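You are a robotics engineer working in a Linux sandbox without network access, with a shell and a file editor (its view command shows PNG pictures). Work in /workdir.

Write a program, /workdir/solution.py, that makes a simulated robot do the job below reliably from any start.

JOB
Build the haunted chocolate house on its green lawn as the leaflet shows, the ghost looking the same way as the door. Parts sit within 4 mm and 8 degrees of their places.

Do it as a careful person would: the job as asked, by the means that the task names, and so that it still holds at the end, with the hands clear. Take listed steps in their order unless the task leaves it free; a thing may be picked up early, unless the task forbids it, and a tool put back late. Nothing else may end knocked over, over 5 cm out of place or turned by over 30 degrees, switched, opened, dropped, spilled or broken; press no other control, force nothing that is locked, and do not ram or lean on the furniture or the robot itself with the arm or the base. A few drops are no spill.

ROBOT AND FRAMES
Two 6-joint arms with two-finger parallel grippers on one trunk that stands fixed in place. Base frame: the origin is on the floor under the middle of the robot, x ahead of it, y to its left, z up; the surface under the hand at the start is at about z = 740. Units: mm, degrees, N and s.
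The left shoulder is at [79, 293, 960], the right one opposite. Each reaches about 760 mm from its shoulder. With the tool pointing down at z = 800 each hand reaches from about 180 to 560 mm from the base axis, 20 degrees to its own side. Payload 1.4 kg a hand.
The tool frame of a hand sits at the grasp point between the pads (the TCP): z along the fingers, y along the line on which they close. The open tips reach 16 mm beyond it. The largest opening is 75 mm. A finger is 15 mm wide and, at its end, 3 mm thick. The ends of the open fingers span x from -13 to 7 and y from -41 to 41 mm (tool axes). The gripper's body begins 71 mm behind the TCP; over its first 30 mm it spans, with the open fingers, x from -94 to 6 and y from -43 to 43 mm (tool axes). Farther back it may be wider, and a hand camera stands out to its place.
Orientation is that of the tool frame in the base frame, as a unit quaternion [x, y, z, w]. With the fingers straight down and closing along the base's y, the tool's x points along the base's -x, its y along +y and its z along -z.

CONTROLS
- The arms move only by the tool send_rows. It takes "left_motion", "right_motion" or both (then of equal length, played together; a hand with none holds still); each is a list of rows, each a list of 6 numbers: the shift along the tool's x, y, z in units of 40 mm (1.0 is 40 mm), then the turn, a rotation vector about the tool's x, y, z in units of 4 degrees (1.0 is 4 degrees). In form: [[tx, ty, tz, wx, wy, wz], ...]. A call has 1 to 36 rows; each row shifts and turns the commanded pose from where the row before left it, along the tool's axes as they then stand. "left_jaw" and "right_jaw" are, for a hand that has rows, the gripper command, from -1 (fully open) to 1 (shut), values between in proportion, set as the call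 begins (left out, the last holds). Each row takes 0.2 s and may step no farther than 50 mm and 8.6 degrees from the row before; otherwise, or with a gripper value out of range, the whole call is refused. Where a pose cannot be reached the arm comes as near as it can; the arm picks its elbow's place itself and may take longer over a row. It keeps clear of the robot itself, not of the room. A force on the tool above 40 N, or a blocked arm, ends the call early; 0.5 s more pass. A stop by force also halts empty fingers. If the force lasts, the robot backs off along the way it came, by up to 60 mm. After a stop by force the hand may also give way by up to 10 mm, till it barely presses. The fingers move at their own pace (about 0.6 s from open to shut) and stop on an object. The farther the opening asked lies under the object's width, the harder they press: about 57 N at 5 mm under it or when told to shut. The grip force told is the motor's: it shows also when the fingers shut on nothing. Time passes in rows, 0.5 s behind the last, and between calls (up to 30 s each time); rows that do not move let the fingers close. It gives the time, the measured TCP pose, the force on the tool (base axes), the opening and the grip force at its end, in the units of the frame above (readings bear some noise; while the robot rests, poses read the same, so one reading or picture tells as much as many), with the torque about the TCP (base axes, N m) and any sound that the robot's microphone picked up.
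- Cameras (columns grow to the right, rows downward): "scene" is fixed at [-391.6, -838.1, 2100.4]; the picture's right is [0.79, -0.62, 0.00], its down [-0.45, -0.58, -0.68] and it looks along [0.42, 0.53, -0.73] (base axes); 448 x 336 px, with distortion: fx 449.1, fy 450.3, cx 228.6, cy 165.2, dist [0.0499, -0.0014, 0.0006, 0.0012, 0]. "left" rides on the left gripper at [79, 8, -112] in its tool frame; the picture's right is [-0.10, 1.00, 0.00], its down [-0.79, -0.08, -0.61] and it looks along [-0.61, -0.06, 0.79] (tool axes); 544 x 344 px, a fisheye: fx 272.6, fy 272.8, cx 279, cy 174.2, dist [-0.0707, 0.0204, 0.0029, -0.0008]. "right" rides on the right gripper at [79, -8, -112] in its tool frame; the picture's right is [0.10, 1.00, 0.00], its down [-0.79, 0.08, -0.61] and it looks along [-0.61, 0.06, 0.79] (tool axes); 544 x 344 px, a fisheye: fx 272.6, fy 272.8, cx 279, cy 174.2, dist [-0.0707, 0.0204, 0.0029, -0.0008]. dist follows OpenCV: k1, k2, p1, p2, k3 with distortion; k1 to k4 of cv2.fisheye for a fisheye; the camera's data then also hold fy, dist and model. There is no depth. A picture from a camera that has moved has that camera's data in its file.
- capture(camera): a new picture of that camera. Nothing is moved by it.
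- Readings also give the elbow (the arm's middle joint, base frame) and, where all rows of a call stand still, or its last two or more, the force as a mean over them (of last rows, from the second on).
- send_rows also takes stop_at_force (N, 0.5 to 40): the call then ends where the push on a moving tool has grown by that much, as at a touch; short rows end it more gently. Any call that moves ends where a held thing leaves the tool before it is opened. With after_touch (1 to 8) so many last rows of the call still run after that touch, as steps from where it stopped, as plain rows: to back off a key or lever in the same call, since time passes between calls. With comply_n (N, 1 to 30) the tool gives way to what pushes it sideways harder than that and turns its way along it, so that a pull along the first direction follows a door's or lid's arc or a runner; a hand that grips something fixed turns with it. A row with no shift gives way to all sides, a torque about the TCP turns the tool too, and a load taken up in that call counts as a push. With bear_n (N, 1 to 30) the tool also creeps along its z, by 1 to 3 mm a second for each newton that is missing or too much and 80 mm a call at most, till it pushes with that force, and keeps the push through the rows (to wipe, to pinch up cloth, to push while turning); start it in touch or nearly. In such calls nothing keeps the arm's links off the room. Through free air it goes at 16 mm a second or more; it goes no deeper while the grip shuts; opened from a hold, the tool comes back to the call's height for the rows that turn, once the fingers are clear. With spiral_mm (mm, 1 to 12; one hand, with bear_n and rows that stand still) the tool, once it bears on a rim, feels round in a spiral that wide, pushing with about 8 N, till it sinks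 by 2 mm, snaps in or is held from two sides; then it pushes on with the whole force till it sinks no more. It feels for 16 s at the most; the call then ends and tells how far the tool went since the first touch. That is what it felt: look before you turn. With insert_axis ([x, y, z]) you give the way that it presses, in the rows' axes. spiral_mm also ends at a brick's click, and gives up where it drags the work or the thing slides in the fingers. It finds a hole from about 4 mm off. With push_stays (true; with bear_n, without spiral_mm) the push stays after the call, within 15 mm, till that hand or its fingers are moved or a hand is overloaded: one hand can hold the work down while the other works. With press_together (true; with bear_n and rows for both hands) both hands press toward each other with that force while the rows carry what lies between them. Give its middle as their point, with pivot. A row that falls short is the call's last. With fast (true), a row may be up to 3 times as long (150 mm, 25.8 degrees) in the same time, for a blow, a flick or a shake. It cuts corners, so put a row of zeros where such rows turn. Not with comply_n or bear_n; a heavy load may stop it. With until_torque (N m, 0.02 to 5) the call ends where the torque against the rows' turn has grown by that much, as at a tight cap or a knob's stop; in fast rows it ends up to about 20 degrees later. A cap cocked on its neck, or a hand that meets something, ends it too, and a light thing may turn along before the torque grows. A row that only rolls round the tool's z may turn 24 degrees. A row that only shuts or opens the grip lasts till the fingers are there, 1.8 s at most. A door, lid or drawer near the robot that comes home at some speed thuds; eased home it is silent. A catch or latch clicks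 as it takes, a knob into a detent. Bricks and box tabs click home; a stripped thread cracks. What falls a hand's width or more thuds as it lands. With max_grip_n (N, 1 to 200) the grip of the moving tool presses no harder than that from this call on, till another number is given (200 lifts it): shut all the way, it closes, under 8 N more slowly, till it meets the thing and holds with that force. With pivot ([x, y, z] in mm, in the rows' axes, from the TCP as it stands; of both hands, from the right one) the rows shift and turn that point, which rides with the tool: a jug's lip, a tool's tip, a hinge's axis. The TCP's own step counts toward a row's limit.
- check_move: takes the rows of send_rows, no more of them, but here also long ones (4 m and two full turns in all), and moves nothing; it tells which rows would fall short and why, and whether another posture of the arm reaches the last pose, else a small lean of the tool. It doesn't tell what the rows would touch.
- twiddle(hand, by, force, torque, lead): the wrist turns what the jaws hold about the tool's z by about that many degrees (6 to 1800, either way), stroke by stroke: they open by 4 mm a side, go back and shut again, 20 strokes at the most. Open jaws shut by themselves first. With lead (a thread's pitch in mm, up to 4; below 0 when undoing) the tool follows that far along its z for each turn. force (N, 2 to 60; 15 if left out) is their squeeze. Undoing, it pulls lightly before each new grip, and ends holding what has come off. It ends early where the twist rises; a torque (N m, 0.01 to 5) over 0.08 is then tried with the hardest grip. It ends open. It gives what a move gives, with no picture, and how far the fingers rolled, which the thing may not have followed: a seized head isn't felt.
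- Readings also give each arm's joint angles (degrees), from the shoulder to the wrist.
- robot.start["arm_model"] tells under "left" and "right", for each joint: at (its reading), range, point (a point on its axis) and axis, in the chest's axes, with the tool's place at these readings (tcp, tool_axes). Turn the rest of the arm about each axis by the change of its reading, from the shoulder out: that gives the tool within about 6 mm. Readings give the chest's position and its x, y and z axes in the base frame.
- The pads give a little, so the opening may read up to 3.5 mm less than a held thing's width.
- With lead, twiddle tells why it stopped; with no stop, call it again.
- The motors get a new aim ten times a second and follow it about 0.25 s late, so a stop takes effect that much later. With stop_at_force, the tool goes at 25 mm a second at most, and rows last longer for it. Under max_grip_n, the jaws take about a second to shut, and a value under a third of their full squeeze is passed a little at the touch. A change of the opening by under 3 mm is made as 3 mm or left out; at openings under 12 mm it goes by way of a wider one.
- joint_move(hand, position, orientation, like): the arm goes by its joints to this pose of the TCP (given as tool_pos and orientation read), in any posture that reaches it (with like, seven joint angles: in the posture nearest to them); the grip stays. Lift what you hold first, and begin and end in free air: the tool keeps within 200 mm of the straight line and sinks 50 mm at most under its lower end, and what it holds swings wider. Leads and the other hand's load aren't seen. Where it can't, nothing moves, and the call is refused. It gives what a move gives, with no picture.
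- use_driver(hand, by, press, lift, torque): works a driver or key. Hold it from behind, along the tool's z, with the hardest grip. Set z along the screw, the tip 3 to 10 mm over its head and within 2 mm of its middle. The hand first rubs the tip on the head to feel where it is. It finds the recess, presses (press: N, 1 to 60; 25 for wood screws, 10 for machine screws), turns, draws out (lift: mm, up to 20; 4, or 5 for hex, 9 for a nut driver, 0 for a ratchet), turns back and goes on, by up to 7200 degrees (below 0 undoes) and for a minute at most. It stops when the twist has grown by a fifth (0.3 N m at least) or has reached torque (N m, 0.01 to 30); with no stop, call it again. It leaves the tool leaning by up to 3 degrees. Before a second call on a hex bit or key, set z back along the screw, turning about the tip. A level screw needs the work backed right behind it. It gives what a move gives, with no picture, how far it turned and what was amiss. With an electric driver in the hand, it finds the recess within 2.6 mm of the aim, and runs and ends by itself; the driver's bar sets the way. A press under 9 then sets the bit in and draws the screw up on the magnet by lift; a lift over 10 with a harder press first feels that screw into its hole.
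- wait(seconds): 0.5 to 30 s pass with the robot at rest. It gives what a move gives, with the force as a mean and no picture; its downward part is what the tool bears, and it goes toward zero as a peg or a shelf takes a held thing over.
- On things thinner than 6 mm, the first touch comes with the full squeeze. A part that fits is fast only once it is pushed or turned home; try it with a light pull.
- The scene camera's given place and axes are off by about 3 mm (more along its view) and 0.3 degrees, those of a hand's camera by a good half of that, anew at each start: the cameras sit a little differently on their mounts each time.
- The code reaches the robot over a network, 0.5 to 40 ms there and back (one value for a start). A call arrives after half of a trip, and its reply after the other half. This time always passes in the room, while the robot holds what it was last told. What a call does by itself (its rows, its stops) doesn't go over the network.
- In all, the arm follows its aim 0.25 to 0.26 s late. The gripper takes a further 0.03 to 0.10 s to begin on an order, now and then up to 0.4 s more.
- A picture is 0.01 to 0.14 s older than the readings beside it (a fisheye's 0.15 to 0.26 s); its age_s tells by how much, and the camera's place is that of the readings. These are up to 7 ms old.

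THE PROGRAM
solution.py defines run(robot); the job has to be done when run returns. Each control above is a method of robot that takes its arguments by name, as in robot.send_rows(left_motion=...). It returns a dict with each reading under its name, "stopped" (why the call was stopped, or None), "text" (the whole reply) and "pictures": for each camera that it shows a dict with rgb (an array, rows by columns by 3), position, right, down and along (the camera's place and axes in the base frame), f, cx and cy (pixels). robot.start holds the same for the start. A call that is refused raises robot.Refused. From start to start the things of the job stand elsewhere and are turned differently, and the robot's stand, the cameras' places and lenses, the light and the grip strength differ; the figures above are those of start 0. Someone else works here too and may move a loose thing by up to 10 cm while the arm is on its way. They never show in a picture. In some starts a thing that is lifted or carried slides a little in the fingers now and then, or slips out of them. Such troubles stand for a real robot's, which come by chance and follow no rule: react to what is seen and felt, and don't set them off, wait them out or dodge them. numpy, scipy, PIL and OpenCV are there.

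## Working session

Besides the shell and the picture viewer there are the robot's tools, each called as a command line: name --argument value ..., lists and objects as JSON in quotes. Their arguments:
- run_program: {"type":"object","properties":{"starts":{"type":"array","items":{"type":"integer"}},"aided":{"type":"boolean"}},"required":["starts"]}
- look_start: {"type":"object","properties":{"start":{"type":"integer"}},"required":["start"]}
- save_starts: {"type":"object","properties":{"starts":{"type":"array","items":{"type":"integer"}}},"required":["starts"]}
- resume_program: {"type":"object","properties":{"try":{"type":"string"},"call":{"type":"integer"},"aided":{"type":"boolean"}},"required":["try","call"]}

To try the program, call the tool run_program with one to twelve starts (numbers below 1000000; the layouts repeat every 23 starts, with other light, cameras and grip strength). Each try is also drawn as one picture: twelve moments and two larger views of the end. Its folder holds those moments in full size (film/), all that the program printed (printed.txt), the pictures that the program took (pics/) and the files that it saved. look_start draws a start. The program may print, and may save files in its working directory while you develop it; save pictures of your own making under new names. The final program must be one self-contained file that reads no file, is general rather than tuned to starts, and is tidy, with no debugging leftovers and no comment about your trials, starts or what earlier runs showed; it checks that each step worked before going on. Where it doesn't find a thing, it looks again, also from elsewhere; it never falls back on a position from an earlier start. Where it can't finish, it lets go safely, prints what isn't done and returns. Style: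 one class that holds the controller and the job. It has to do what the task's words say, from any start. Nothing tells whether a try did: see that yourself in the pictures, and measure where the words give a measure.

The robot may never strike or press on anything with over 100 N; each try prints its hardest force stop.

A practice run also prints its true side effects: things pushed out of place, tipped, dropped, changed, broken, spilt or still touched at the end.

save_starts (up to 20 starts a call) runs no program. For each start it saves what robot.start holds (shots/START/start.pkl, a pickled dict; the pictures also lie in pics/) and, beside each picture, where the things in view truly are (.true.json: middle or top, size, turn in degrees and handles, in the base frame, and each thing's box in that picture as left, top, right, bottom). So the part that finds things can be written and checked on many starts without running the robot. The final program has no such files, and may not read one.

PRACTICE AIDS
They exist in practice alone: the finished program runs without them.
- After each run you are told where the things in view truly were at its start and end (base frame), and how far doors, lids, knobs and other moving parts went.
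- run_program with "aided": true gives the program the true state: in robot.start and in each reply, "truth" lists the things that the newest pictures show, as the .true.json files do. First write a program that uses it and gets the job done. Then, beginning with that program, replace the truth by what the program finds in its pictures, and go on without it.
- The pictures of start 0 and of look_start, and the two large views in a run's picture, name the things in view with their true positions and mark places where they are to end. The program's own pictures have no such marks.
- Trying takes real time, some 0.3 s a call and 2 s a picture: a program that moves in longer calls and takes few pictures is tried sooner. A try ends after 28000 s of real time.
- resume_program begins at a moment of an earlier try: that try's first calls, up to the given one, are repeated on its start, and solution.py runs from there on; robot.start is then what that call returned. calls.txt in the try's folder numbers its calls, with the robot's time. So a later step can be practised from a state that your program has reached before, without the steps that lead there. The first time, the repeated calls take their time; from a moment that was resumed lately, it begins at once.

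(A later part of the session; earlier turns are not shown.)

View /workdir/v/m.png

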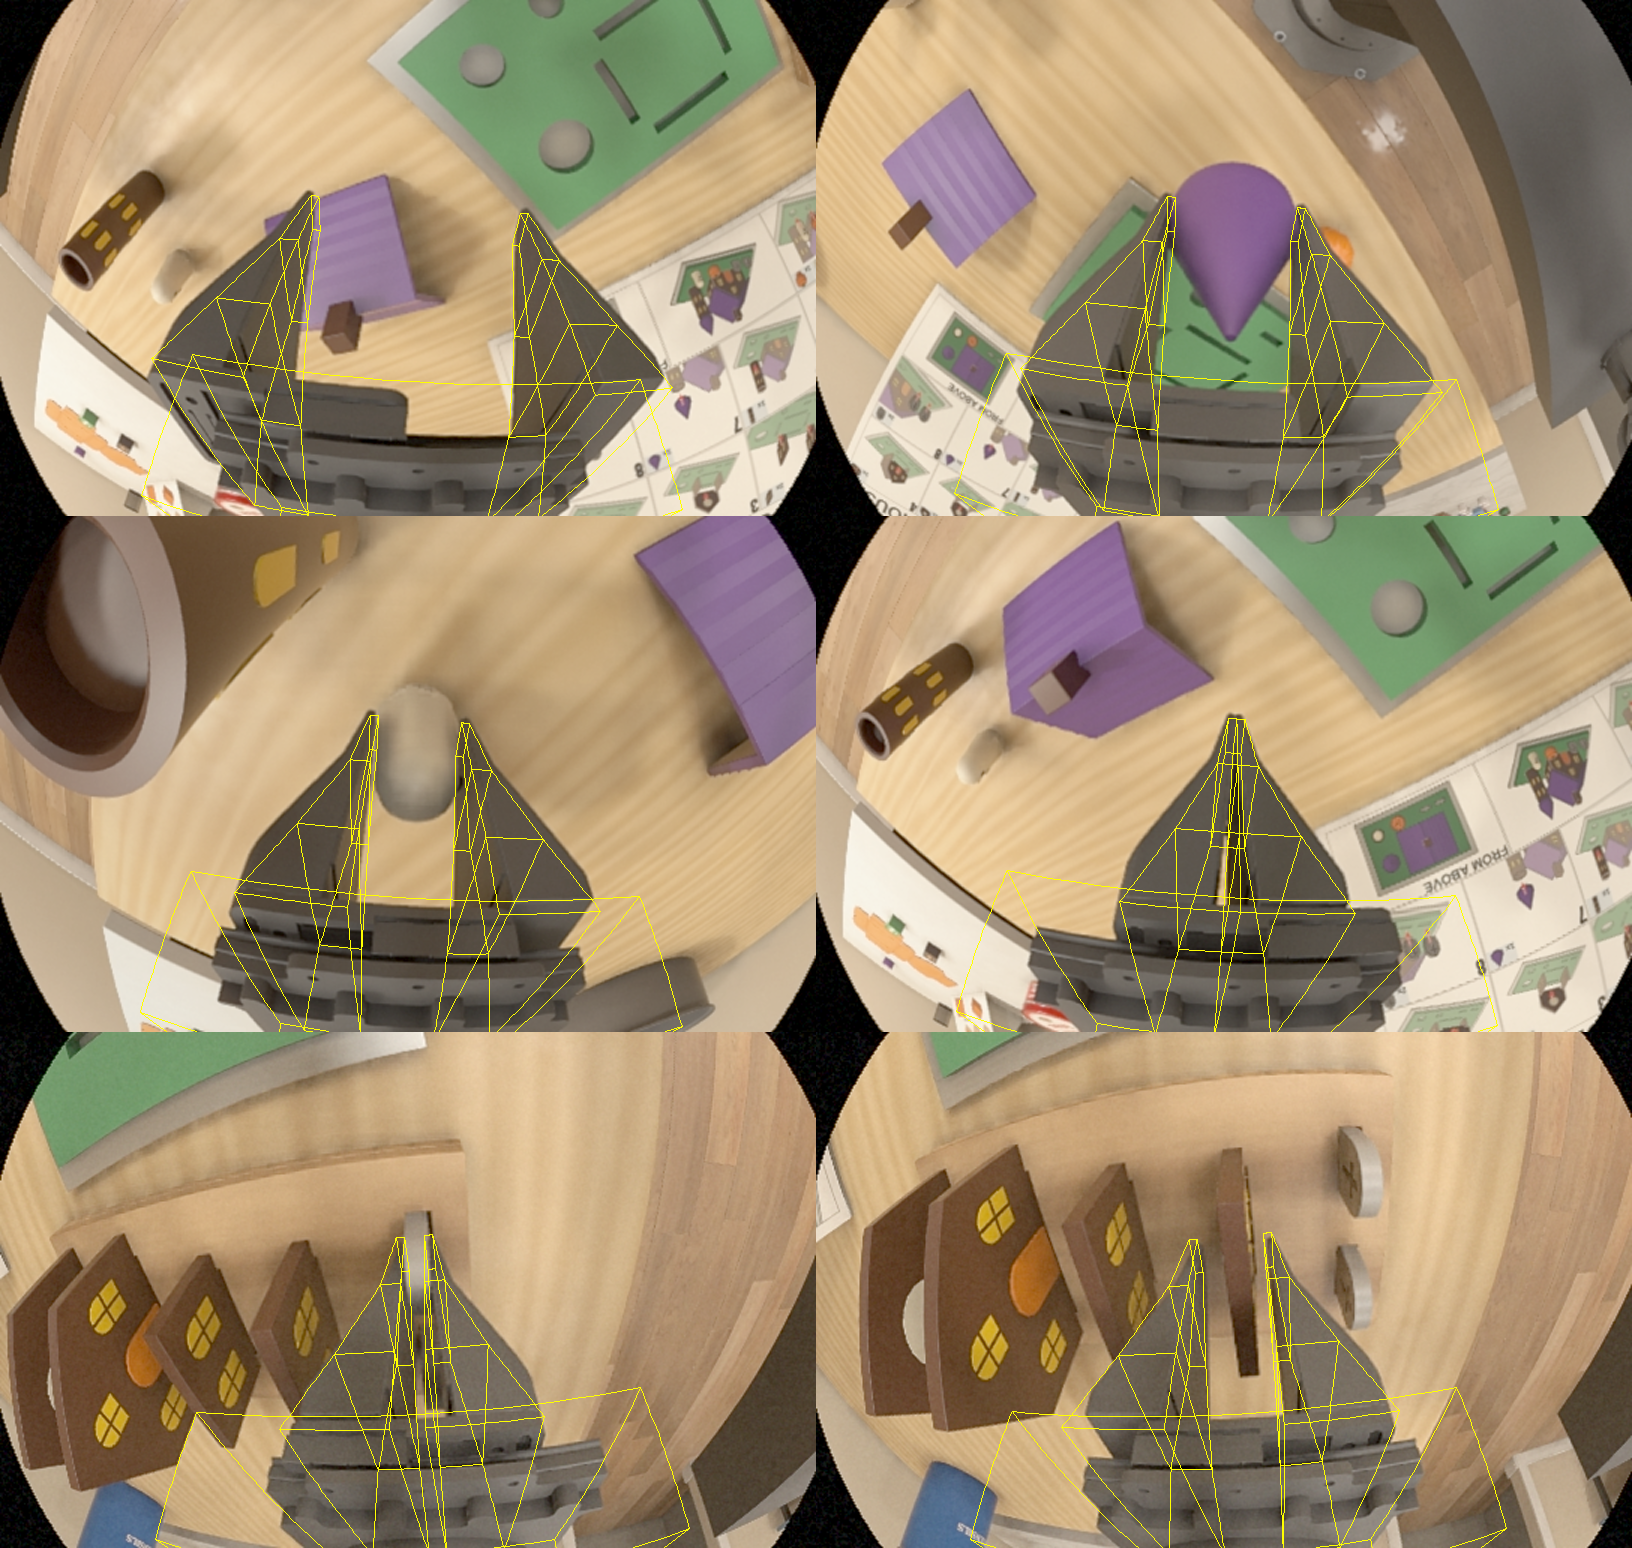

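```bash
cd /workdir && python - <<'E'
s=open('src/p1.py').read()
a=s.index("    'block': model(");b=s.index("    'leaflet':")
s=s[:a]+"    'block': model((box((-65, 65), (-115, 115), (0, 18)), 'wood')),\n"+s[b:]
a=s.index("def gripper_bodies")
s=s[:a]+'''def gripper_bodies(gap, grow=0.0):
    """The fingers and the gripper's body in the tool frame, grown on their outer sides."""
    sections = ((16 + grow, -8, 7, 3), (-15, -27, 9, 6), (-45, -50, 11, 17), (-68, -92, 12, 24))
    bodies = [box((-94, 6 + 4 * grow), (-43 - grow, 43 + grow), (-100, -70 + 3 * grow))]
    for side, pair in itertools.product((-1, 1), zip(sections, sections[1:])):
        bodies.append(np.vstack([box((back, front + grow), side * (gap / 2 + np.array([0, thick + grow])), [z])
                                 for z, back, front, thick in pair]))
    return bodies


def first_hits(shape, pose, rays):
    """How far rays from the origin run till they meet a model at a pose, and the piece that they meet."""
    depth, piece = np.full(len(rays), np.inf), np.zeros(len(rays), int)
    middle = apply(pose, shape.middle)[0]
    near = np.flatnonzero(length(middle - np.maximum(rays @ middle, 0)[:, None] * rays) < shape.radius + 1)
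    if len(near):
        normals = shape.planes[:, :3] @ pose[:3, :3].T
        rate = rays[near] @ normals.T + 1e-12
        reach = (normals @ pose[:3, 3] - shape.planes[:, 3]) / rate
        enter = np.maximum.reduceat(np.where(rate < 0, reach, 0.0), shape.firsts, axis=1)
        leave = np.minimum.reduceat(np.where(rate > 0, reach, np.inf), shape.firsts, axis=1)
        enter[enter >= leave] = np.inf
        depth[near], piece[near] = enter.min(1), enter.argmin(1)
    return depth, piece


def contour(shape, pose, lens, spacing=4.0):
    """Points on the outlines of a model's pieces as the camera sees them, with their pixels and outward normals."""
    eye = np.linalg.inv(pose)[:, 3]
    facing = shape.planes @ eye > 0
    rim = np.flatnonzero(facing[shape.faces[:, 0]] != facing[shape.faces[:, 1]])
    ends = to_pixels(lens, apply(pose, shape.edges[rim]))
    counts = np.minimum(length(ends[:, 1] - ends[:, 0]) / spacing, 60)
    counts = np.diff(np.floor(np.r_[0.5, 0.5 + np.cumsum(counts)])).astype(int)
    edge = np.repeat(rim, counts)
    share = (np.arange(len(edge)) - np.repeat(np.cumsum(counts) - counts, counts) + 0.5) / np.repeat(counts, counts)
    along = shape.edges[edge, 1] - shape.edges[edge, 0]
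    points = shape.edges[edge, 0] + share[:, None] * along
    outward = unit(shape.planes[shape.faces[edge], :3].sum(1))
    pixels, ahead, outside = to_pixels(lens, apply(pose, np.stack([points, points + 0.05 * unit(along),
                                                                   points + 0.05 * outward])))
    normals = unit(ahead - pixels)[:, ::-1] * [1, -1]
    normals *= np.sign(((outside - pixels) * normals).sum(1))[:, None]
    return points, pixels, normals, shape.owners[edge]


def pixel_rates(lens, pose, points):
    """How the points' pixels move with a small step of their frame: points by 2 by 6."""
    moved = np.stack([pose @ as_pose(step) for step in 0.02 * np.eye(6)])
    return (to_pixels(lens, apply(moved, points)) - to_pixels(lens, apply(pose, points))).transpose(1, 2, 0) / 0.02


def find_edges(view, pixels, normals, inner, outer, reach):
    """Searches along the normals for the step from the inner to the outer colour (-1: any other).

    Returns how far out it lies and how well it shows, from 0 to 1.
    """
    offsets = np.arange(-reach - 2, reach + 2.1, 0.5)
    line = pixels[:, None] + offsets[:, None] * normals[:, None]
    across = (normals[:, ::-1] * [1, -1])[:, None]
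    rgb = sum(sample(view.rgb, line + side * across) for side in (-1, 0, 1)) / 3
    shade = shades(rgb) - view.table
    inside, outside = shade[:, :-8], shade[:, 8:]
    step = (shade[:, 2:-6] - shade[:, 6:-2]) / CONTRAST
    known = (outer >= 0)[:, None]
    expected = (COLOUR_MEAN[inner][:, None] - np.where(known[..., None], COLOUR_MEAN[outer][:, None], outside)) / CONTRAST
    fits_inside = likeness(inside, inner[:, None]) ** 0.3
    fits_outside = np.where(known, likeness(outside, outer[:, None]) ** 0.3, 1 - 0.8 * likeness(outside, inner[:, None]) ** 0.3)
    strength = np.maximum((step * unit(expected)).sum(-1), 0)
    peak = np.zeros(strength.shape, bool)
    peak[:, 1:-1] = (strength[:, 1:-1] >= strength[:, :-2]) & (strength[:, 1:-1] > strength[:, 2:])
    quality = peak * fits_inside * fits_outside * strength ** 2 / (strength ** 2 + 1.0)
    best = (quality * np.exp(-0.4 * (offsets[4:-4] / reach) ** 2)).argmax(1)
    rows = np.arange(len(best))
    window = rgb[rows[:, None], best[:, None] + np.arange(9)]
    direction = (step[rows, best] / CONTRAST) @ TO_SHADES.T / (window.mean(1) + 6)
    slope = np.maximum(-np.diff((window * direction[:, None]).sum(-1)), 0) ** 2 + 1e-12
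    return offsets[best + 4] + slope @ np.arange(-1.75, 2, 0.5) / slope.sum(1), quality[rows, best]
'''
open('src/p1.py','w').write(s)
E
cat > src/p2.py <<'E'


# ---------------------------------------------------------------- the job

RACK = (('tombstone', -28, -96), ('tombstone', 28, -96), ('side wall', 0, -48), ('side wall', 0, 0),
        ('door gable', 0, 48), ('moon gable', 0, 96))
LOOSE = ('roof', 'tower', 'spire', 'ghost', 'pumpkin')
ROUND = ('tower', 'spire', 'ghost', 'pumpkin')
DRIFT = np.array([0.6, 0.6, 0.6, 0.15, 0.15, 0.15])
OUTLINE_ERROR = np.diag(np.square([0.12, 0.12, 0.12, 0.1, 0.1, 0.1]))


def spread(*deviations):
    return np.diag(np.square(deviations, dtype=float))


class Builder:
    """Finds the parts, moves the arms and builds the house."""

    def __init__(self, robot):
        self.robot = robot
        self.reply = robot.start
        self.frames = []
        self.covariance = np.zeros((0, 0))
        self.arms = {hand: self.add_arm(hand) for hand in SIDE}
        self.things = []
        self.lawn, self.block, self.leaflet = (self.add_thing(kind) for kind in ('lawn', 'block', 'leaflet'))
        for kind, x, y in RACK:
            self.add_thing(kind, self.block, shift(x, y, 8), spread(0.4, 0.4, 0.1, 0.4, 0.1, 0.3))
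        for kind in LOOSE:
            self.add_thing(kind)

    # ------------------------------------------------------------ what is known: a tree of uncertain frames

    def add_frame(self, parent, pose, covariance, **more):
        size = len(self.covariance)
        frame = Record(parent=parent, pose=pose, span=slice(size, size + 6), arm=None)
        vars(frame).update(more)
        self.covariance = np.pad(self.covariance, (0, 6))
        self.covariance[frame.span, frame.span] = covariance
        self.frames.append(frame)
        return frame

    def add_arm(self, hand):
        tool = self.read_tool(hand)
        arm = Record(hand=hand, command=tool, joints=arm_joints(hand, tool), offsets=np.zeros(6), held=None,
                     gap=self.reply[hand + '_finger_gap'])
        arm.seen_at = arm.joints
        arm.mount = between(tool, self.camera_pose(self.reply['pictures'][hand]))
        arm.base = self.add_frame(None, np.eye(4), spread(2, 2, 2, 0.2, 0.2, 0.2))
        arm.chain = self.add_frame(arm.base, np.eye(4), spread(*[2.2] * 6), arm=arm)
        arm.flange = self.add_frame(arm.chain, np.eye(4), spread(3, 3, 3, 0.5, 0.5, 0.5))
        arm.tool = self.add_frame(arm.flange, np.eye(4), spread(*DRIFT))
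        arm.camera = self.add_frame(arm.tool, arm.mount, spread(1, 1, 1.3, 0.15, 0.15, 0.15))
        return arm

    def add_thing(self, kind, parent=None, pose=None, covariance=0.0):
        thing = self.add_frame(parent, pose, covariance, kind=kind, shape=MODELS[kind], support=0.0, shown=0)
        self.things.append(thing)
        return thing

    def read_tool(self, hand):
        pose = shift(*self.reply[hand + '_tool_pos'])
        pose[:3, :3] = Rotation.from_quat(self.reply[hand + '_orientation']).as_matrix()
        return pose

    @staticmethod
    def camera_pose(picture):
        pose = shift(*picture['position'])
        pose[:3, :3] = Rotation.from_matrix(np.array([picture[k] for k in ('right', 'down', 'along')]).T).as_matrix()
        return pose

    def locate(self, frame):
        """A frame's pose in the room, and the small step in the room's axes that each error gives it."""
        if frame is None:
            return np.eye(4), np.zeros((6, len(self.covariance)))
        pose, rates = self.locate(frame.parent)
        if frame.arm:
            arm = frame.arm
            *joints, pose = pose @ np.array(arm_frames(arm.hand, arm.joints + arm.offsets))
            rates[:, frame.span] = np.transpose([adjoint(joint)[:, 3 + axis] for joint, axis in zip(joints, JOINT_AXES)])
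            rates[:, frame.span] *= joint_signs(arm.hand)
        else:
            pose = pose @ frame.pose
            rates[:, frame.span] = adjoint(pose)
        return pose, rates

    def place(self, frame):
        if frame is None:
            return np.eye(4)
        own = arm_frames(frame.arm.hand, frame.arm.joints + frame.arm.offsets)[-1] if frame.arm else frame.pose
        return self.place(frame.parent) @ own

    def relative(self, base, frame):
        """A frame's pose in another, and the small step in its own axes that each error gives it."""
        (base_pose, base_rates), (pose, rates) = self.locate(base), self.locate(frame)
        return between(base_pose, pose), adjoint(np.linalg.inv(pose)) @ (rates - base_rates)

    def known(self, frame):
        return frame is None or (frame.pose is not None and self.known(frame.parent))

    def family(self, thing):
        return [thing] + [member for child in self.things if child.parent is thing for member in self.family(child)]

    def correct(self, errors):
        for frame in self.frames:
            if frame.arm:
                frame.arm.offsets = frame.arm.offsets + errors[frame.span]
            elif frame.pose is not None and errors[frame.span].any():
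                frame.pose = frame.pose @ as_pose(errors[frame.span])

    def remember(self):
        return ([(frame.parent, frame.pose) for frame in self.frames], [arm.offsets for arm in self.arms.values()],
                self.covariance.copy())

    def restore(self, memory):
        for frame, (parent, pose) in zip(self.frames, memory[0]):
            frame.parent, frame.pose = parent, pose
        for arm, offsets in zip(self.arms.values(), memory[1]):
            arm.offsets = offsets
        self.covariance = memory[2].copy()

    def loosen(self, frame, covariance):
        self.covariance[frame.span, frame.span] += covariance

    def reset(self, frame, parent, pose, covariance):
        frame.parent, frame.pose = parent, pose
        self.covariance[frame.span] = self.covariance[:, frame.span] = 0
        self.loosen(frame, covariance)

    def hand_over(self, thing, parent):
        """Makes a thing move with another frame from now on."""
        thing.pose, rates = self.relative(parent, thing)
        thing.parent = parent
        change = np.eye(len(self.covariance))
        change[thing.span] = rates
        self.covariance = change @ self.covariance @ change.T

    def follow(self, arm, joints):
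        """Takes new joint readings. The part of the arm's error that holds for one posture fades as the arm moves."""
        kept = np.exp(-length(joints - arm.joints) / 50)
        arm.joints = joints
        arm.tool.pose = as_pose(kept * as_step(arm.tool.pose))
        self.covariance[arm.tool.span] *= kept
        self.covariance[:, arm.tool.span] *= kept
        self.loosen(arm.tool, spread(*DRIFT) * (1 - kept ** 2))

    # ------------------------------------------------------------ seeing

    def make_view(self, arm, picture):
        self.follow(arm, arm_joints(arm.hand, self.camera_pose(picture) @ np.linalg.inv(arm.mount)))
        rgb = picture['rgb'].astype(np.float32)
        view = Record(arm=arm, joints=arm.joints, lens=picture, rgb=rgb,
                      gripper=model(*[(body, 'black') for body in gripper_bodies(arm.gap, 2.0)]))
        shade = shades(cv2.GaussianBlur(rgb, (0, 0), 0.8))
        view.table = self.table_shade(view, shade)
        odds = np.stack([likeness(shade - view.table, colour) / COLOUR_SPREAD[colour].prod()
                         for colour in COLOUR.values()])
        view.odds = odds / (odds.sum(0) + 1.0)
        return view

    def table_shade(self, view, shade):
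        """The commonest light wooden shade where the table should show; it gives the picture's exposure and cast."""
        height, width = shade.shape[:2]
        pixels = np.stack(np.meshgrid(np.arange(4, width, 8), np.arange(4, height, 8)), -1).reshape(-1, 2)
        rays, camera = to_rays(view.lens, pixels), self.place(view.arm.camera)
        heading = rays @ camera[:3, :3].T
        spots = camera[:3, 3] + heading * ((TABLE - camera[2, 3]) / np.minimum(heading[:, 2], -0.01))[:, None]
        values = shade[pixels[:, 1], pixels[:, 0]]
        bare = ((np.abs(spots[:, 0] - 450) < 250) & (np.abs(spots[:, 1]) < 650) & (rays[:, 2] > 0.55)
                & np.isinf(self.cast(view, rays)[0]) & (values[:, 1] > 0.05) & (values[:, 2] < -0.25) & (values[:, 0] > 4.3))
        if bare.sum() >= 20:
            values = values[bare]
            alike = length((values[:, None, 1:] - values[:, 1:]) / (0.03, 0.05)) < 1
            values = values[alike[alike.sum(1).argmax()]]
            view.arm.table = np.r_[np.percentile(values[:, 0], 70), values[:, 1:].mean(0)].astype(np.float32)
        return getattr(view.arm, 'table', np.array([5.05, 0.24, -0.47], np.float32))

    def cast(self, view, rays):
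        """The depth, the colour and the number of the thing that each ray meets first (-1: none, or the gripper)."""
        camera = self.place(view.arm.camera)
        depth, _ = first_hits(view.gripper, np.linalg.inv(view.arm.camera.pose), rays)
        colour, owner = np.where(np.isinf(depth), -1, COLOUR['black']), np.full(len(rays), -1)
        for number, thing in enumerate(self.things):
            if self.known(thing):
                reach, piece = first_hits(thing.shape, between(camera, self.place(thing)), rays)
                nearer = reach < depth
                depth[nearer], colour[nearer], owner[nearer] = reach[nearer], thing.shape.colours[piece[nearer]], number
        return depth, colour, owner

    def outline(self, view, things, spacing=4.0):
        """The points where the picture should show a border between two colours on these things."""
        camera, parts = self.place(view.arm.camera), []
        for thing in things:
            pose = between(camera, self.place(thing))
            points, pixels, normals, piece = contour(thing.shape, pose, view.lens, spacing)
            parts.append((np.full(len(points), self.things.index(thing)), points, pixels, normals,
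                          thing.shape.colours[piece], length(apply(pose, points))))
        owner, points, pixels, normals, inner, depth = map(np.concatenate, zip(*parts))
        framed = ((pixels > 5) & (pixels < np.array(view.rgb.shape[1::-1]) - 6)).all(1) & (inner != COLOUR['wood'])
        framed &= length(pixels - (view.lens['cx'], view.lens['cy'])) < 268
        line = Record(owner=owner, points=points, pixels=pixels, normals=normals, inner=inner, depth=depth)
        line = self.select(line, framed)
        probes = line.pixels + np.array([-2.0, 0.7, 2.5])[:, None, None] * line.normals
        depth, colour, owner = (values.reshape(3, -1) for values in self.cast(view, to_rays(view.lens, probes.reshape(-1, 2))))
        line.outer = np.where(colour[2] == COLOUR['wood'], -1, colour[2])
        own = (owner[0] == line.owner) & (colour[0] == line.inner)
        free = ((colour[1:] != line.inner) & ((depth[1:] > line.depth - 3) | (owner[1:] == line.owner))).all(0)
        return self.select(line, own & free & (colour[1] == colour[2]) & (colour[2] != COLOUR['black']))

    @staticmethod
    def select(line, chosen):
        return Record(**{name: values[chosen] for name, values in vars(line).items()})

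    def members(self, view, line):
        """For each thing on an outline: the thing, its points' places in the outline, its pose and its error rates."""
        for number in np.unique(line.owner):
            thing = self.things[number]
            yield (thing, line.owner == number, *self.relative(view.arm.camera, thing))

    def align(self, view, line):
        """Searches the likely errors, the most telling first, for those that lay an outline on its colours.

        Returns them with the match (up to 1).
        """
        line = self.select(line, np.unique(np.linspace(0, len(line.owner) - 1, 120).astype(int)))
        rates = np.zeros((len(line.owner), 2, len(self.covariance)))
        for _, own, pose, errors in self.members(view, line):
            rates[own] = pixel_rates(view.lens, pose, line.points[own]) @ errors
        across = (rates * line.normals[..., None]).sum(1)
        sizes, shapes = np.linalg.eigh(across @ self.covariance @ across.T)
        sizes, shapes = np.sqrt(np.maximum(sizes[:-7:-1], 1e-9)), shapes[:, :-7:-1]
        modes = self.covariance @ across.T @ shapes / sizes
        moves, sizes = rates @ modes, sizes / np.sqrt(len(shapes))
        hollow = line.inner == COLOUR['hole']
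        colour, normals = np.where(hollow, line.outer, line.inner), np.where(hollow[:, None], -line.normals, line.normals)
        height, width = view.rgb.shape[:2]

        def match(amounts, apart):
            pixels = line.pixels + np.einsum('pak,nk->npa', moves, amounts)
            total = 0
            for offset in (-apart, -apart / 2, apart / 2, apart):
                column, row = np.moveaxis(np.rint(pixels + offset * normals).astype(int), -1, 0)
                total = total - np.sign(offset) * view.odds[colour, row.clip(0, height - 1), column.clip(0, width - 1)]
            return total.mean(1) / 2 - 0.006 * (amounts ** 2).sum(1)

        amounts = np.zeros(len(sizes))
        rough = float(np.clip(1.5 * sizes[2], 3, 10))
        for pair, apart, span in (([0, 1], rough, 3.3), ([2, 3], rough, 3.0), ([0, 1], 4, 1.0), ([4, 5], 3, 3.0),
                                  ([2, 3], 3, 1.0), ([0, 1], 3, 0.3)):
            counts = np.minimum(span * sizes[pair] / (apart / 3), 22).astype(int)
            trials = np.tile(amounts, ((2 * counts + 1).prod(), 1))
            trials[:, pair] += list(itertools.product(*(np.linspace(-span, span, 2 * n + 1) * (n > 0) for n in counts)))
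            amounts = trials[match(trials, apart).argmax()]
        return modes @ amounts, match(amounts[None], 3)[0]

    def fit(self, view, things):
        """Updates everything with the edges of these things. Returns the share of their outline that was met."""
        for thing in things:
            thing.support, thing.shown = 0.0, 0
        line = self.outline(view, things)
        if len(line.owner) < 10:
            return None
        errors, _ = self.align(view, line)
        self.correct(errors)
        size = len(errors)
        for reach in (6, 3, 2):
            line = self.outline(view, things)
            if len(line.owner) < 10:
                return 0.0
            misses, quality = find_edges(view, line.pixels, line.normals, line.inner, line.outer, reach)
            members = [(thing, own, (pixel_rates(view.lens, pose, line.points[own]) * line.normals[own, :, None]).sum(1), rates)
                       for thing, own, pose, rates in self.members(view, line)]
            left, change = misses.copy(), np.zeros(size)
            for tolerance in (reach / 2, reach / 3, reach / 5):
                weights = np.where(quality > 0.08, quality, 0) / (1 + (left / tolerance) ** 2) ** 2 / 0.35 ** 2
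                information, pull = np.zeros((size, size)), np.zeros(size)
                for _, own, across, rates in members:
                    weighted = across.T * weights[own]
                    damping = np.linalg.inv(np.eye(6) + weighted @ across @ OUTLINE_ERROR)
                    information += rates.T @ damping @ weighted @ across @ rates
                    pull += rates.T @ damping @ weighted @ misses[own]
                after = np.linalg.solve(np.eye(size) + self.covariance @ information, self.covariance)
                change = after @ (pull + information @ errors) - errors
                for _, own, across, rates in members:
                    left[own] = misses[own] - across @ rates @ change
            self.correct(change)
            errors = errors + change
        self.covariance = (after + after.T) / 2
        met = (quality > 0.12) & (np.abs(left) < 1.0)
        for thing, own, _, _ in members:
            thing.support, thing.shown = met[own].mean(), own.sum()
        view.fits = getattr(view, 'fits', []) + [(line, misses, quality, left)]
        return met.mean()
E
cat > vt.py <<'E'
# offline vision test helpers
import pickle,sys,time,json
for f in ('p1','p2'): exec(open(f'src/{f}.py').read())
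from montage import mont
from truth import truth
np.set_printoptions(precision=2,suppress=True,linewidth=200)
NAMES={'chocolate lawn':'lawn','slotted block':'block','purple roof':'roof','round tower':'tower','purple spire':'spire','chocolate ghost':'ghost','chocolate pumpkin':'pumpkin','leaflet':'leaflet'}
def tpose(t): return shift(t['centre'][0],t['centre'][1],t['foot_top_z'][0])@turn(Z,t['yaw'])
def seed(b,T,sd=1.0):
    for t in T:
        k=NAMES.get(t['name'])
        for th in b.things:
            if th.kind==k: b.reset(th,None,tpose(t),spread(sd,sd,.2,.1,.1,sd))
def draw(view,scale=2,label=''):
    im=cv2.resize((255*(view.rgb[:,:,::-1]/255.)**.75).astype(np.uint8),None,fx=scale,fy=scale,interpolation=cv2.INTER_CUBIC)
    for line,m,q,left in getattr(view,'fits',[]):
        for u,n,mm,qq,l in zip(line.pixels,line.normals,m,q,left):
            p=((u+(mm-l)*n+.5)*scale-.5)
            c=(0,255,0) if qq>.12 and abs(l)<1 else (0,255,255) if qq>.12 else (0,0,255)
            cv2.circle(im,(int(round(p[0]*4)),int(round(p[1]*4))),4,c,-1,cv2.LINE_AA,2)
    cv2.putText(im,str(label),(5,20),0,.7,(0,255,255),2)
    return im
def absorb(b,view):
    o=[]
    for th in b.things:
        if th.parent is None and th.pose is not None:
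            mem=b.remember();s=b.fit(view,b.family(th))
            if s is None: continue
            o.append('%s %.2f/%d'%(th.kind,s,sum(t.shown for t in b.family(th))))
            if s<.4: b.restore(mem)
    return o
if __name__=='__main__':
    L=pickle.load(open('runs/006_start19/log.pkl','rb'))
    b=Builder(Record(start=pickle.load(open('shots/19/start.pkl','rb'))));seed(b,truth(19))
    ims=[]
    for i,l in enumerate(L[:45]):
        t0=time.time();arm=b.arms[l['cam']];arm.gap=l['read'][l['cam']+'_finger_gap']
        v=b.make_view(arm,l['pic']);t1=time.time();o=absorb(b,v)
        print(i,l['cam'],v.table,o,'%.2f %.2f'%(t1-t0,time.time()-t1))
        if i in (0,17,22,30,38,42): ims.append(draw(v,1.5,i))
    cv2.imwrite('v/m.png',mont(ims,2))
    for a in b.arms.values(): print(a.offsets,as_step(a.base.pose),as_step(a.flange.pose),as_step(between(a.mount,a.camera.pose)))
    for th in b.things: print(th.kind,as_step(th.pose) if th.pose is not None else None)
E
export OMP_NUM_THREADS=1 OPENBLAS_NUM_THREADS=1; python vt.py
```

```text
Traceback (most recent call last):
  File "/workdir/vt.py", line 38, in <module>
    v=b.make_view(arm,l['pic']);t1=time.time();o=absorb(b,v)
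                                                 ~~~~~~^^^^^
  File "/workdir/vt.py", line 27, in absorb
    mem=b.remember();s=b.fit(view,b.family(th))
                       ~~~~~^^^^^^^^^^^^^^^^^^^
  File "<string>", line 261, in fit
  File "<string>", line 197, in outline
ValueError: The truth value of an array with more than one element is ambiguous. Use a.any() or a.all()
```

```bash
cd /workdir && sed -i 's/self.things.index(thing)/thing.number/; s/kind=kind, shape=MODELS\[kind\], support=0.0, shown=0)/kind=kind, number=len(self.things), shape=MODELS[kind],\n                               support=0.0, shown=0)/' src/p2.py && export OMP_NUM_THREADS=1 OPENBLAS_NUM_THREADS=1; python vt.py
```

```text
0 left [ 5.04  0.25 -0.42] ['lawn 0.77/404', 'roof 1.00/20', 'pumpkin 0.94/17'] 0.10 0.08
1 left [ 5.12  0.26 -0.45] ['lawn 0.78/497', 'pumpkin 0.70/20'] 0.10 0.05
2 left [ 5.08  0.26 -0.45] ['lawn 0.60/523', 'block 0.41/69', 'roof 0.97/29', 'spire 1.00/16'] 0.09 0.08
3 left [ 5.05  0.25 -0.43] ['lawn 0.64/411', 'block 0.95/57', 'roof 0.70/40', 'spire 1.00/30', 'pumpkin 0.64/33'] 0.08 0.09
4 left [ 5.07  0.26 -0.47] ['lawn 0.69/545', 'block 0.79/236', 'roof 0.97/97'] 0.07 0.09
5 left [ 5.    0.26 -0.46] ['lawn 0.73/405', 'block 0.66/163', 'roof 0.92/13', 'tower 0.88/33', 'spire 0.89/37', 'ghost 0.48/25', 'pumpkin 0.52/27'] 0.08 0.13
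6 left [ 5.13  0.26 -0.44] ['lawn 0.61/493', 'block 0.49/179', 'roof 0.96/27', 'pumpkin 0.75/16'] 0.08 0.09
7 left [ 5.08  0.26 -0.44] ['lawn 0.70/485', 'block 0.56/97', 'roof 0.89/56', 'spire 1.00/12', 'pumpkin 0.79/28'] 0.08 0.09
8 left [ 4.93  0.26 -0.45] ['lawn 0.62/485', 'roof 1.00/11', 'pumpkin 0.79/33'] 0.07 0.06
9 left [ 5.06  0.25 -0.42] ['lawn 0.58/518', 'block 0.53/17', 'roof 0.94/18', 'pumpkin 0.80/35'] 0.08 0.08
10 left [ 5.05  0.25 -0.42] ['lawn 0.68/443', 'block 0.77/277', 'roof 1.00/14', 'tower 0.82/34', 'spire 1.00/28', 'ghost 0.31/16', 'pumpkin 0.84/31'] 0.08 0.13
11 left [ 5.02  0.25 -0.43] ['lawn 0.64/496', 'block 0.72/116', 'roof 1.00/21', 'tower 0.80/44', 'spire 0.94/35', 'ghost 0.35/20', 'pumpkin 0.70/30'] 0.08 0.12
12 left [ 5.02  0.26 -0.45] ['lawn 0.53/376', 'block 0.67/72', 'roof 1.00/41', 'pumpkin 0.71/41'] 0.08 0.09
13 left [ 5.06  0.26 -0.45] ['lawn 0.59/432', 'block 0.92/66', 'roof 0.54/24', 'pumpkin 0.82/38'] 0.08 0.09
14 left [ 4.96  0.25 -0.42] ['lawn 0.78/458', 'block 0.96/23', 'pumpkin 0.81/36'] 0.08 0.08
15 left [ 5.01  0.25 -0.44] ['lawn 0.60/380', 'block 0.76/119', 'roof 0.40/10', 'tower 0.73/41', 'spire 1.00/36', 'ghost 0.42/19', 'pumpkin 0.73/41'] 0.08 0.12
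16 left [ 5.    0.25 -0.44] ['lawn 0.77/145', 'block 0.72/285', 'roof 0.82/40'] 0.09 0.08
17 left [ 5.04  0.25 -0.44] ['lawn 0.65/89', 'block 0.56/311'] 0.08 0.07
18 left [ 4.92  0.27 -0.47] ['lawn 0.53/231', 'block 0.63/261', 'tower 0.75/16', 'spire 1.00/21', 'pumpkin 0.73/22'] 0.08 0.10
19 left [ 4.94  0.26 -0.44] ['lawn 1.00/32', 'block 0.63/286'] 0.08 0.06
20 left [ 4.96  0.26 -0.47] ['lawn 0.57/322', 'block 0.83/295'] 0.09 0.07
21 left [ 4.95  0.26 -0.47] ['lawn 0.73/192', 'block 0.76/292', 'roof 0.81/43', 'tower 1.00/16', 'spire 0.96/23', 'ghost 0.41/17', 'pumpkin 0.77/26'] 0.08 0.13
22 left [ 4.94  0.25 -0.43] ['lawn 0.92/104', 'block 0.82/301'] 0.08 0.06
23 left [ 5.04  0.25 -0.44] ['lawn 0.95/65', 'block 0.62/295'] 0.08 0.06
24 left [ 4.88  0.27 -0.47] ['lawn 0.53/126', 'block 0.63/262'] 0.08 0.06
25 left [ 4.9   0.26 -0.45] ['lawn 0.69/54', 'block 0.59/300'] 0.08 0.06
26 right [ 4.98  0.24 -0.42] ['lawn 0.79/496', 'block 0.89/156', 'roof 0.91/79', 'tower 0.66/29', 'ghost 0.24/21', 'pumpkin 0.87/15'] 0.09 0.13
27 right [ 4.96  0.25 -0.44] ['lawn 0.57/366', 'block 0.05/21', 'roof 0.19/42', 'tower 0.00/15', 'spire 0.71/35', 'pumpkin 0.70/30'] 0.08 0.10
28 right [ 4.88  0.24 -0.43] ['lawn 0.67/422', 'block 0.79/67', 'pumpkin 0.84/31'] 0.07 0.08
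29 right [ 5.06  0.24 -0.43] ['lawn 0.62/393', 'block 0.84/70', 'spire 0.79/34', 'pumpkin 0.75/24'] 0.07 0.09
30 right [ 4.94  0.24 -0.43] ['lawn 0.90/471', 'block 0.80/133', 'roof 0.97/99', 'tower 0.84/19', 'ghost 0.00/14'] 0.10 0.10
31 right [ 5.    0.24 -0.43] ['lawn 0.68/472', 'block 0.86/81', 'spire 0.93/30', 'pumpkin 0.80/15'] 0.08 0.09
32 right [ 4.94  0.25 -0.46] ['lawn 0.66/511', 'spire 1.00/31'] 0.08 0.05
33 right [ 4.95  0.24 -0.42] ['lawn 0.70/438', 'block 0.63/27', 'spire 1.00/26', 'pumpkin 0.76/34'] 0.07 0.09
34 right [ 5.03  0.24 -0.42] ['lawn 0.61/430', 'spire 0.90/29', 'pumpkin 0.81/32'] 0.07 0.06
35 right [ 5.03  0.23 -0.39] ['lawn 0.77/475', 'block 1.00/11', 'tower 0.71/14', 'spire 0.94/31', 'pumpkin 0.69/35'] 0.08 0.09
36 right [ 5.01  0.25 -0.45] ['lawn 1.00/10', 'roof 0.89/117', 'tower 0.55/56', 'ghost 0.10/31'] 0.09 0.07
37 right [ 5.06  0.24 -0.42] ['roof 0.89/133', 'tower 0.57/37', 'spire 0.75/16'] 0.09 0.05
38 right [ 4.95  0.24 -0.42] ['lawn 0.48/145', 'roof 0.92/141', 'tower 0.76/51'] 0.08 0.06
39 right [ 5.04  0.24 -0.42] ['lawn 0.52/163', 'roof 0.96/139', 'tower 0.87/61', 'ghost 0.30/33'] 0.08 0.07
40 right [ 5.04  0.24 -0.43] ['lawn 0.52/118', 'roof 0.93/140', 'tower 0.89/54', 'ghost 0.31/35'] 0.08 0.07
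41 right [ 5.06  0.23 -0.39] ['lawn 0.85/20', 'roof 0.93/140', 'spire 0.67/30', 'ghost 0.06/17'] 0.09 0.06
42 right [ 5.07  0.24 -0.44] ['lawn 0.51/175', 'block 0.78/40', 'roof 0.88/17', 'tower 0.72/54', 'spire 0.68/28', 'ghost 0.94/34', 'pumpkin 0.78/23'] 0.11 0.12
43 right [ 5.15  0.25 -0.44] ['tower 0.16/50', 'spire 1.00/14', 'ghost 0.97/29'] 0.10 0.04
44 right [ 5.01  0.26 -0.47] ['lawn 0.35/95', 'block 1.00/23', 'roof 0.99/88', 'tower 0.78/76', 'spire 0.97/29', 'ghost 0.93/30', 'pumpkin 0.83/18'] 0.09 0.12
[-0.83  0.35  0.22  2.52 -0.76  0.89] [ 7.83  7.81 -1.75  0.29  0.15 -0.32] [ 3.39  0.46 -6.38  0.09 -0.07 -0.1 ] [ 0.12  0.16 -1.43 -0.02  0.02 -0.  ]
[ 0.    0.11  0.77  1.06  1.08 -0.15] [ 8.7  -2.61 -0.7  -0.09 -0.19  0.43] [-3.19  1.08 -1.09 -0.19 -0.21  0.02] [ 0.05  0.32  0.3  -0.03  0.01  0.01]
lawn [454.98  56.61 740.52  -0.04   0.2  -83.45]
block [443.87 290.67 739.72  -0.14  -0.04 -89.08]
leaflet None
tombstone [-28.32 -96.26   8.     0.32  -0.     0.01]
tombstone [ 28.02 -96.38   8.01   0.37   0.     0.02]
side wall [  0.08 -48.59   7.97  -0.27  -0.01  -0.02]
side wall [ 0.05  0.13  7.95  0.08 -0.01 -0.09]
door gable [ 0.12 48.66  8.06  0.1  -0.03 -0.05]
moon gable [-0.38 96.23  7.94 -0.53 -0.05  0.17]
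roof [ 493.95 -213.89  739.3     0.03    0.09  163.13]
tower [ 310.67 -318.87  740.32   -0.02    0.02  118.93]
spire [275.04 -81.98 739.97   0.03  -0.03 -30.93]
ghost [ 382.54 -360.3   740.1     0.01   -0.01   94.02]
pumpkin [291.05  45.35 740.09  -0.01   0.01 -40.85]
```

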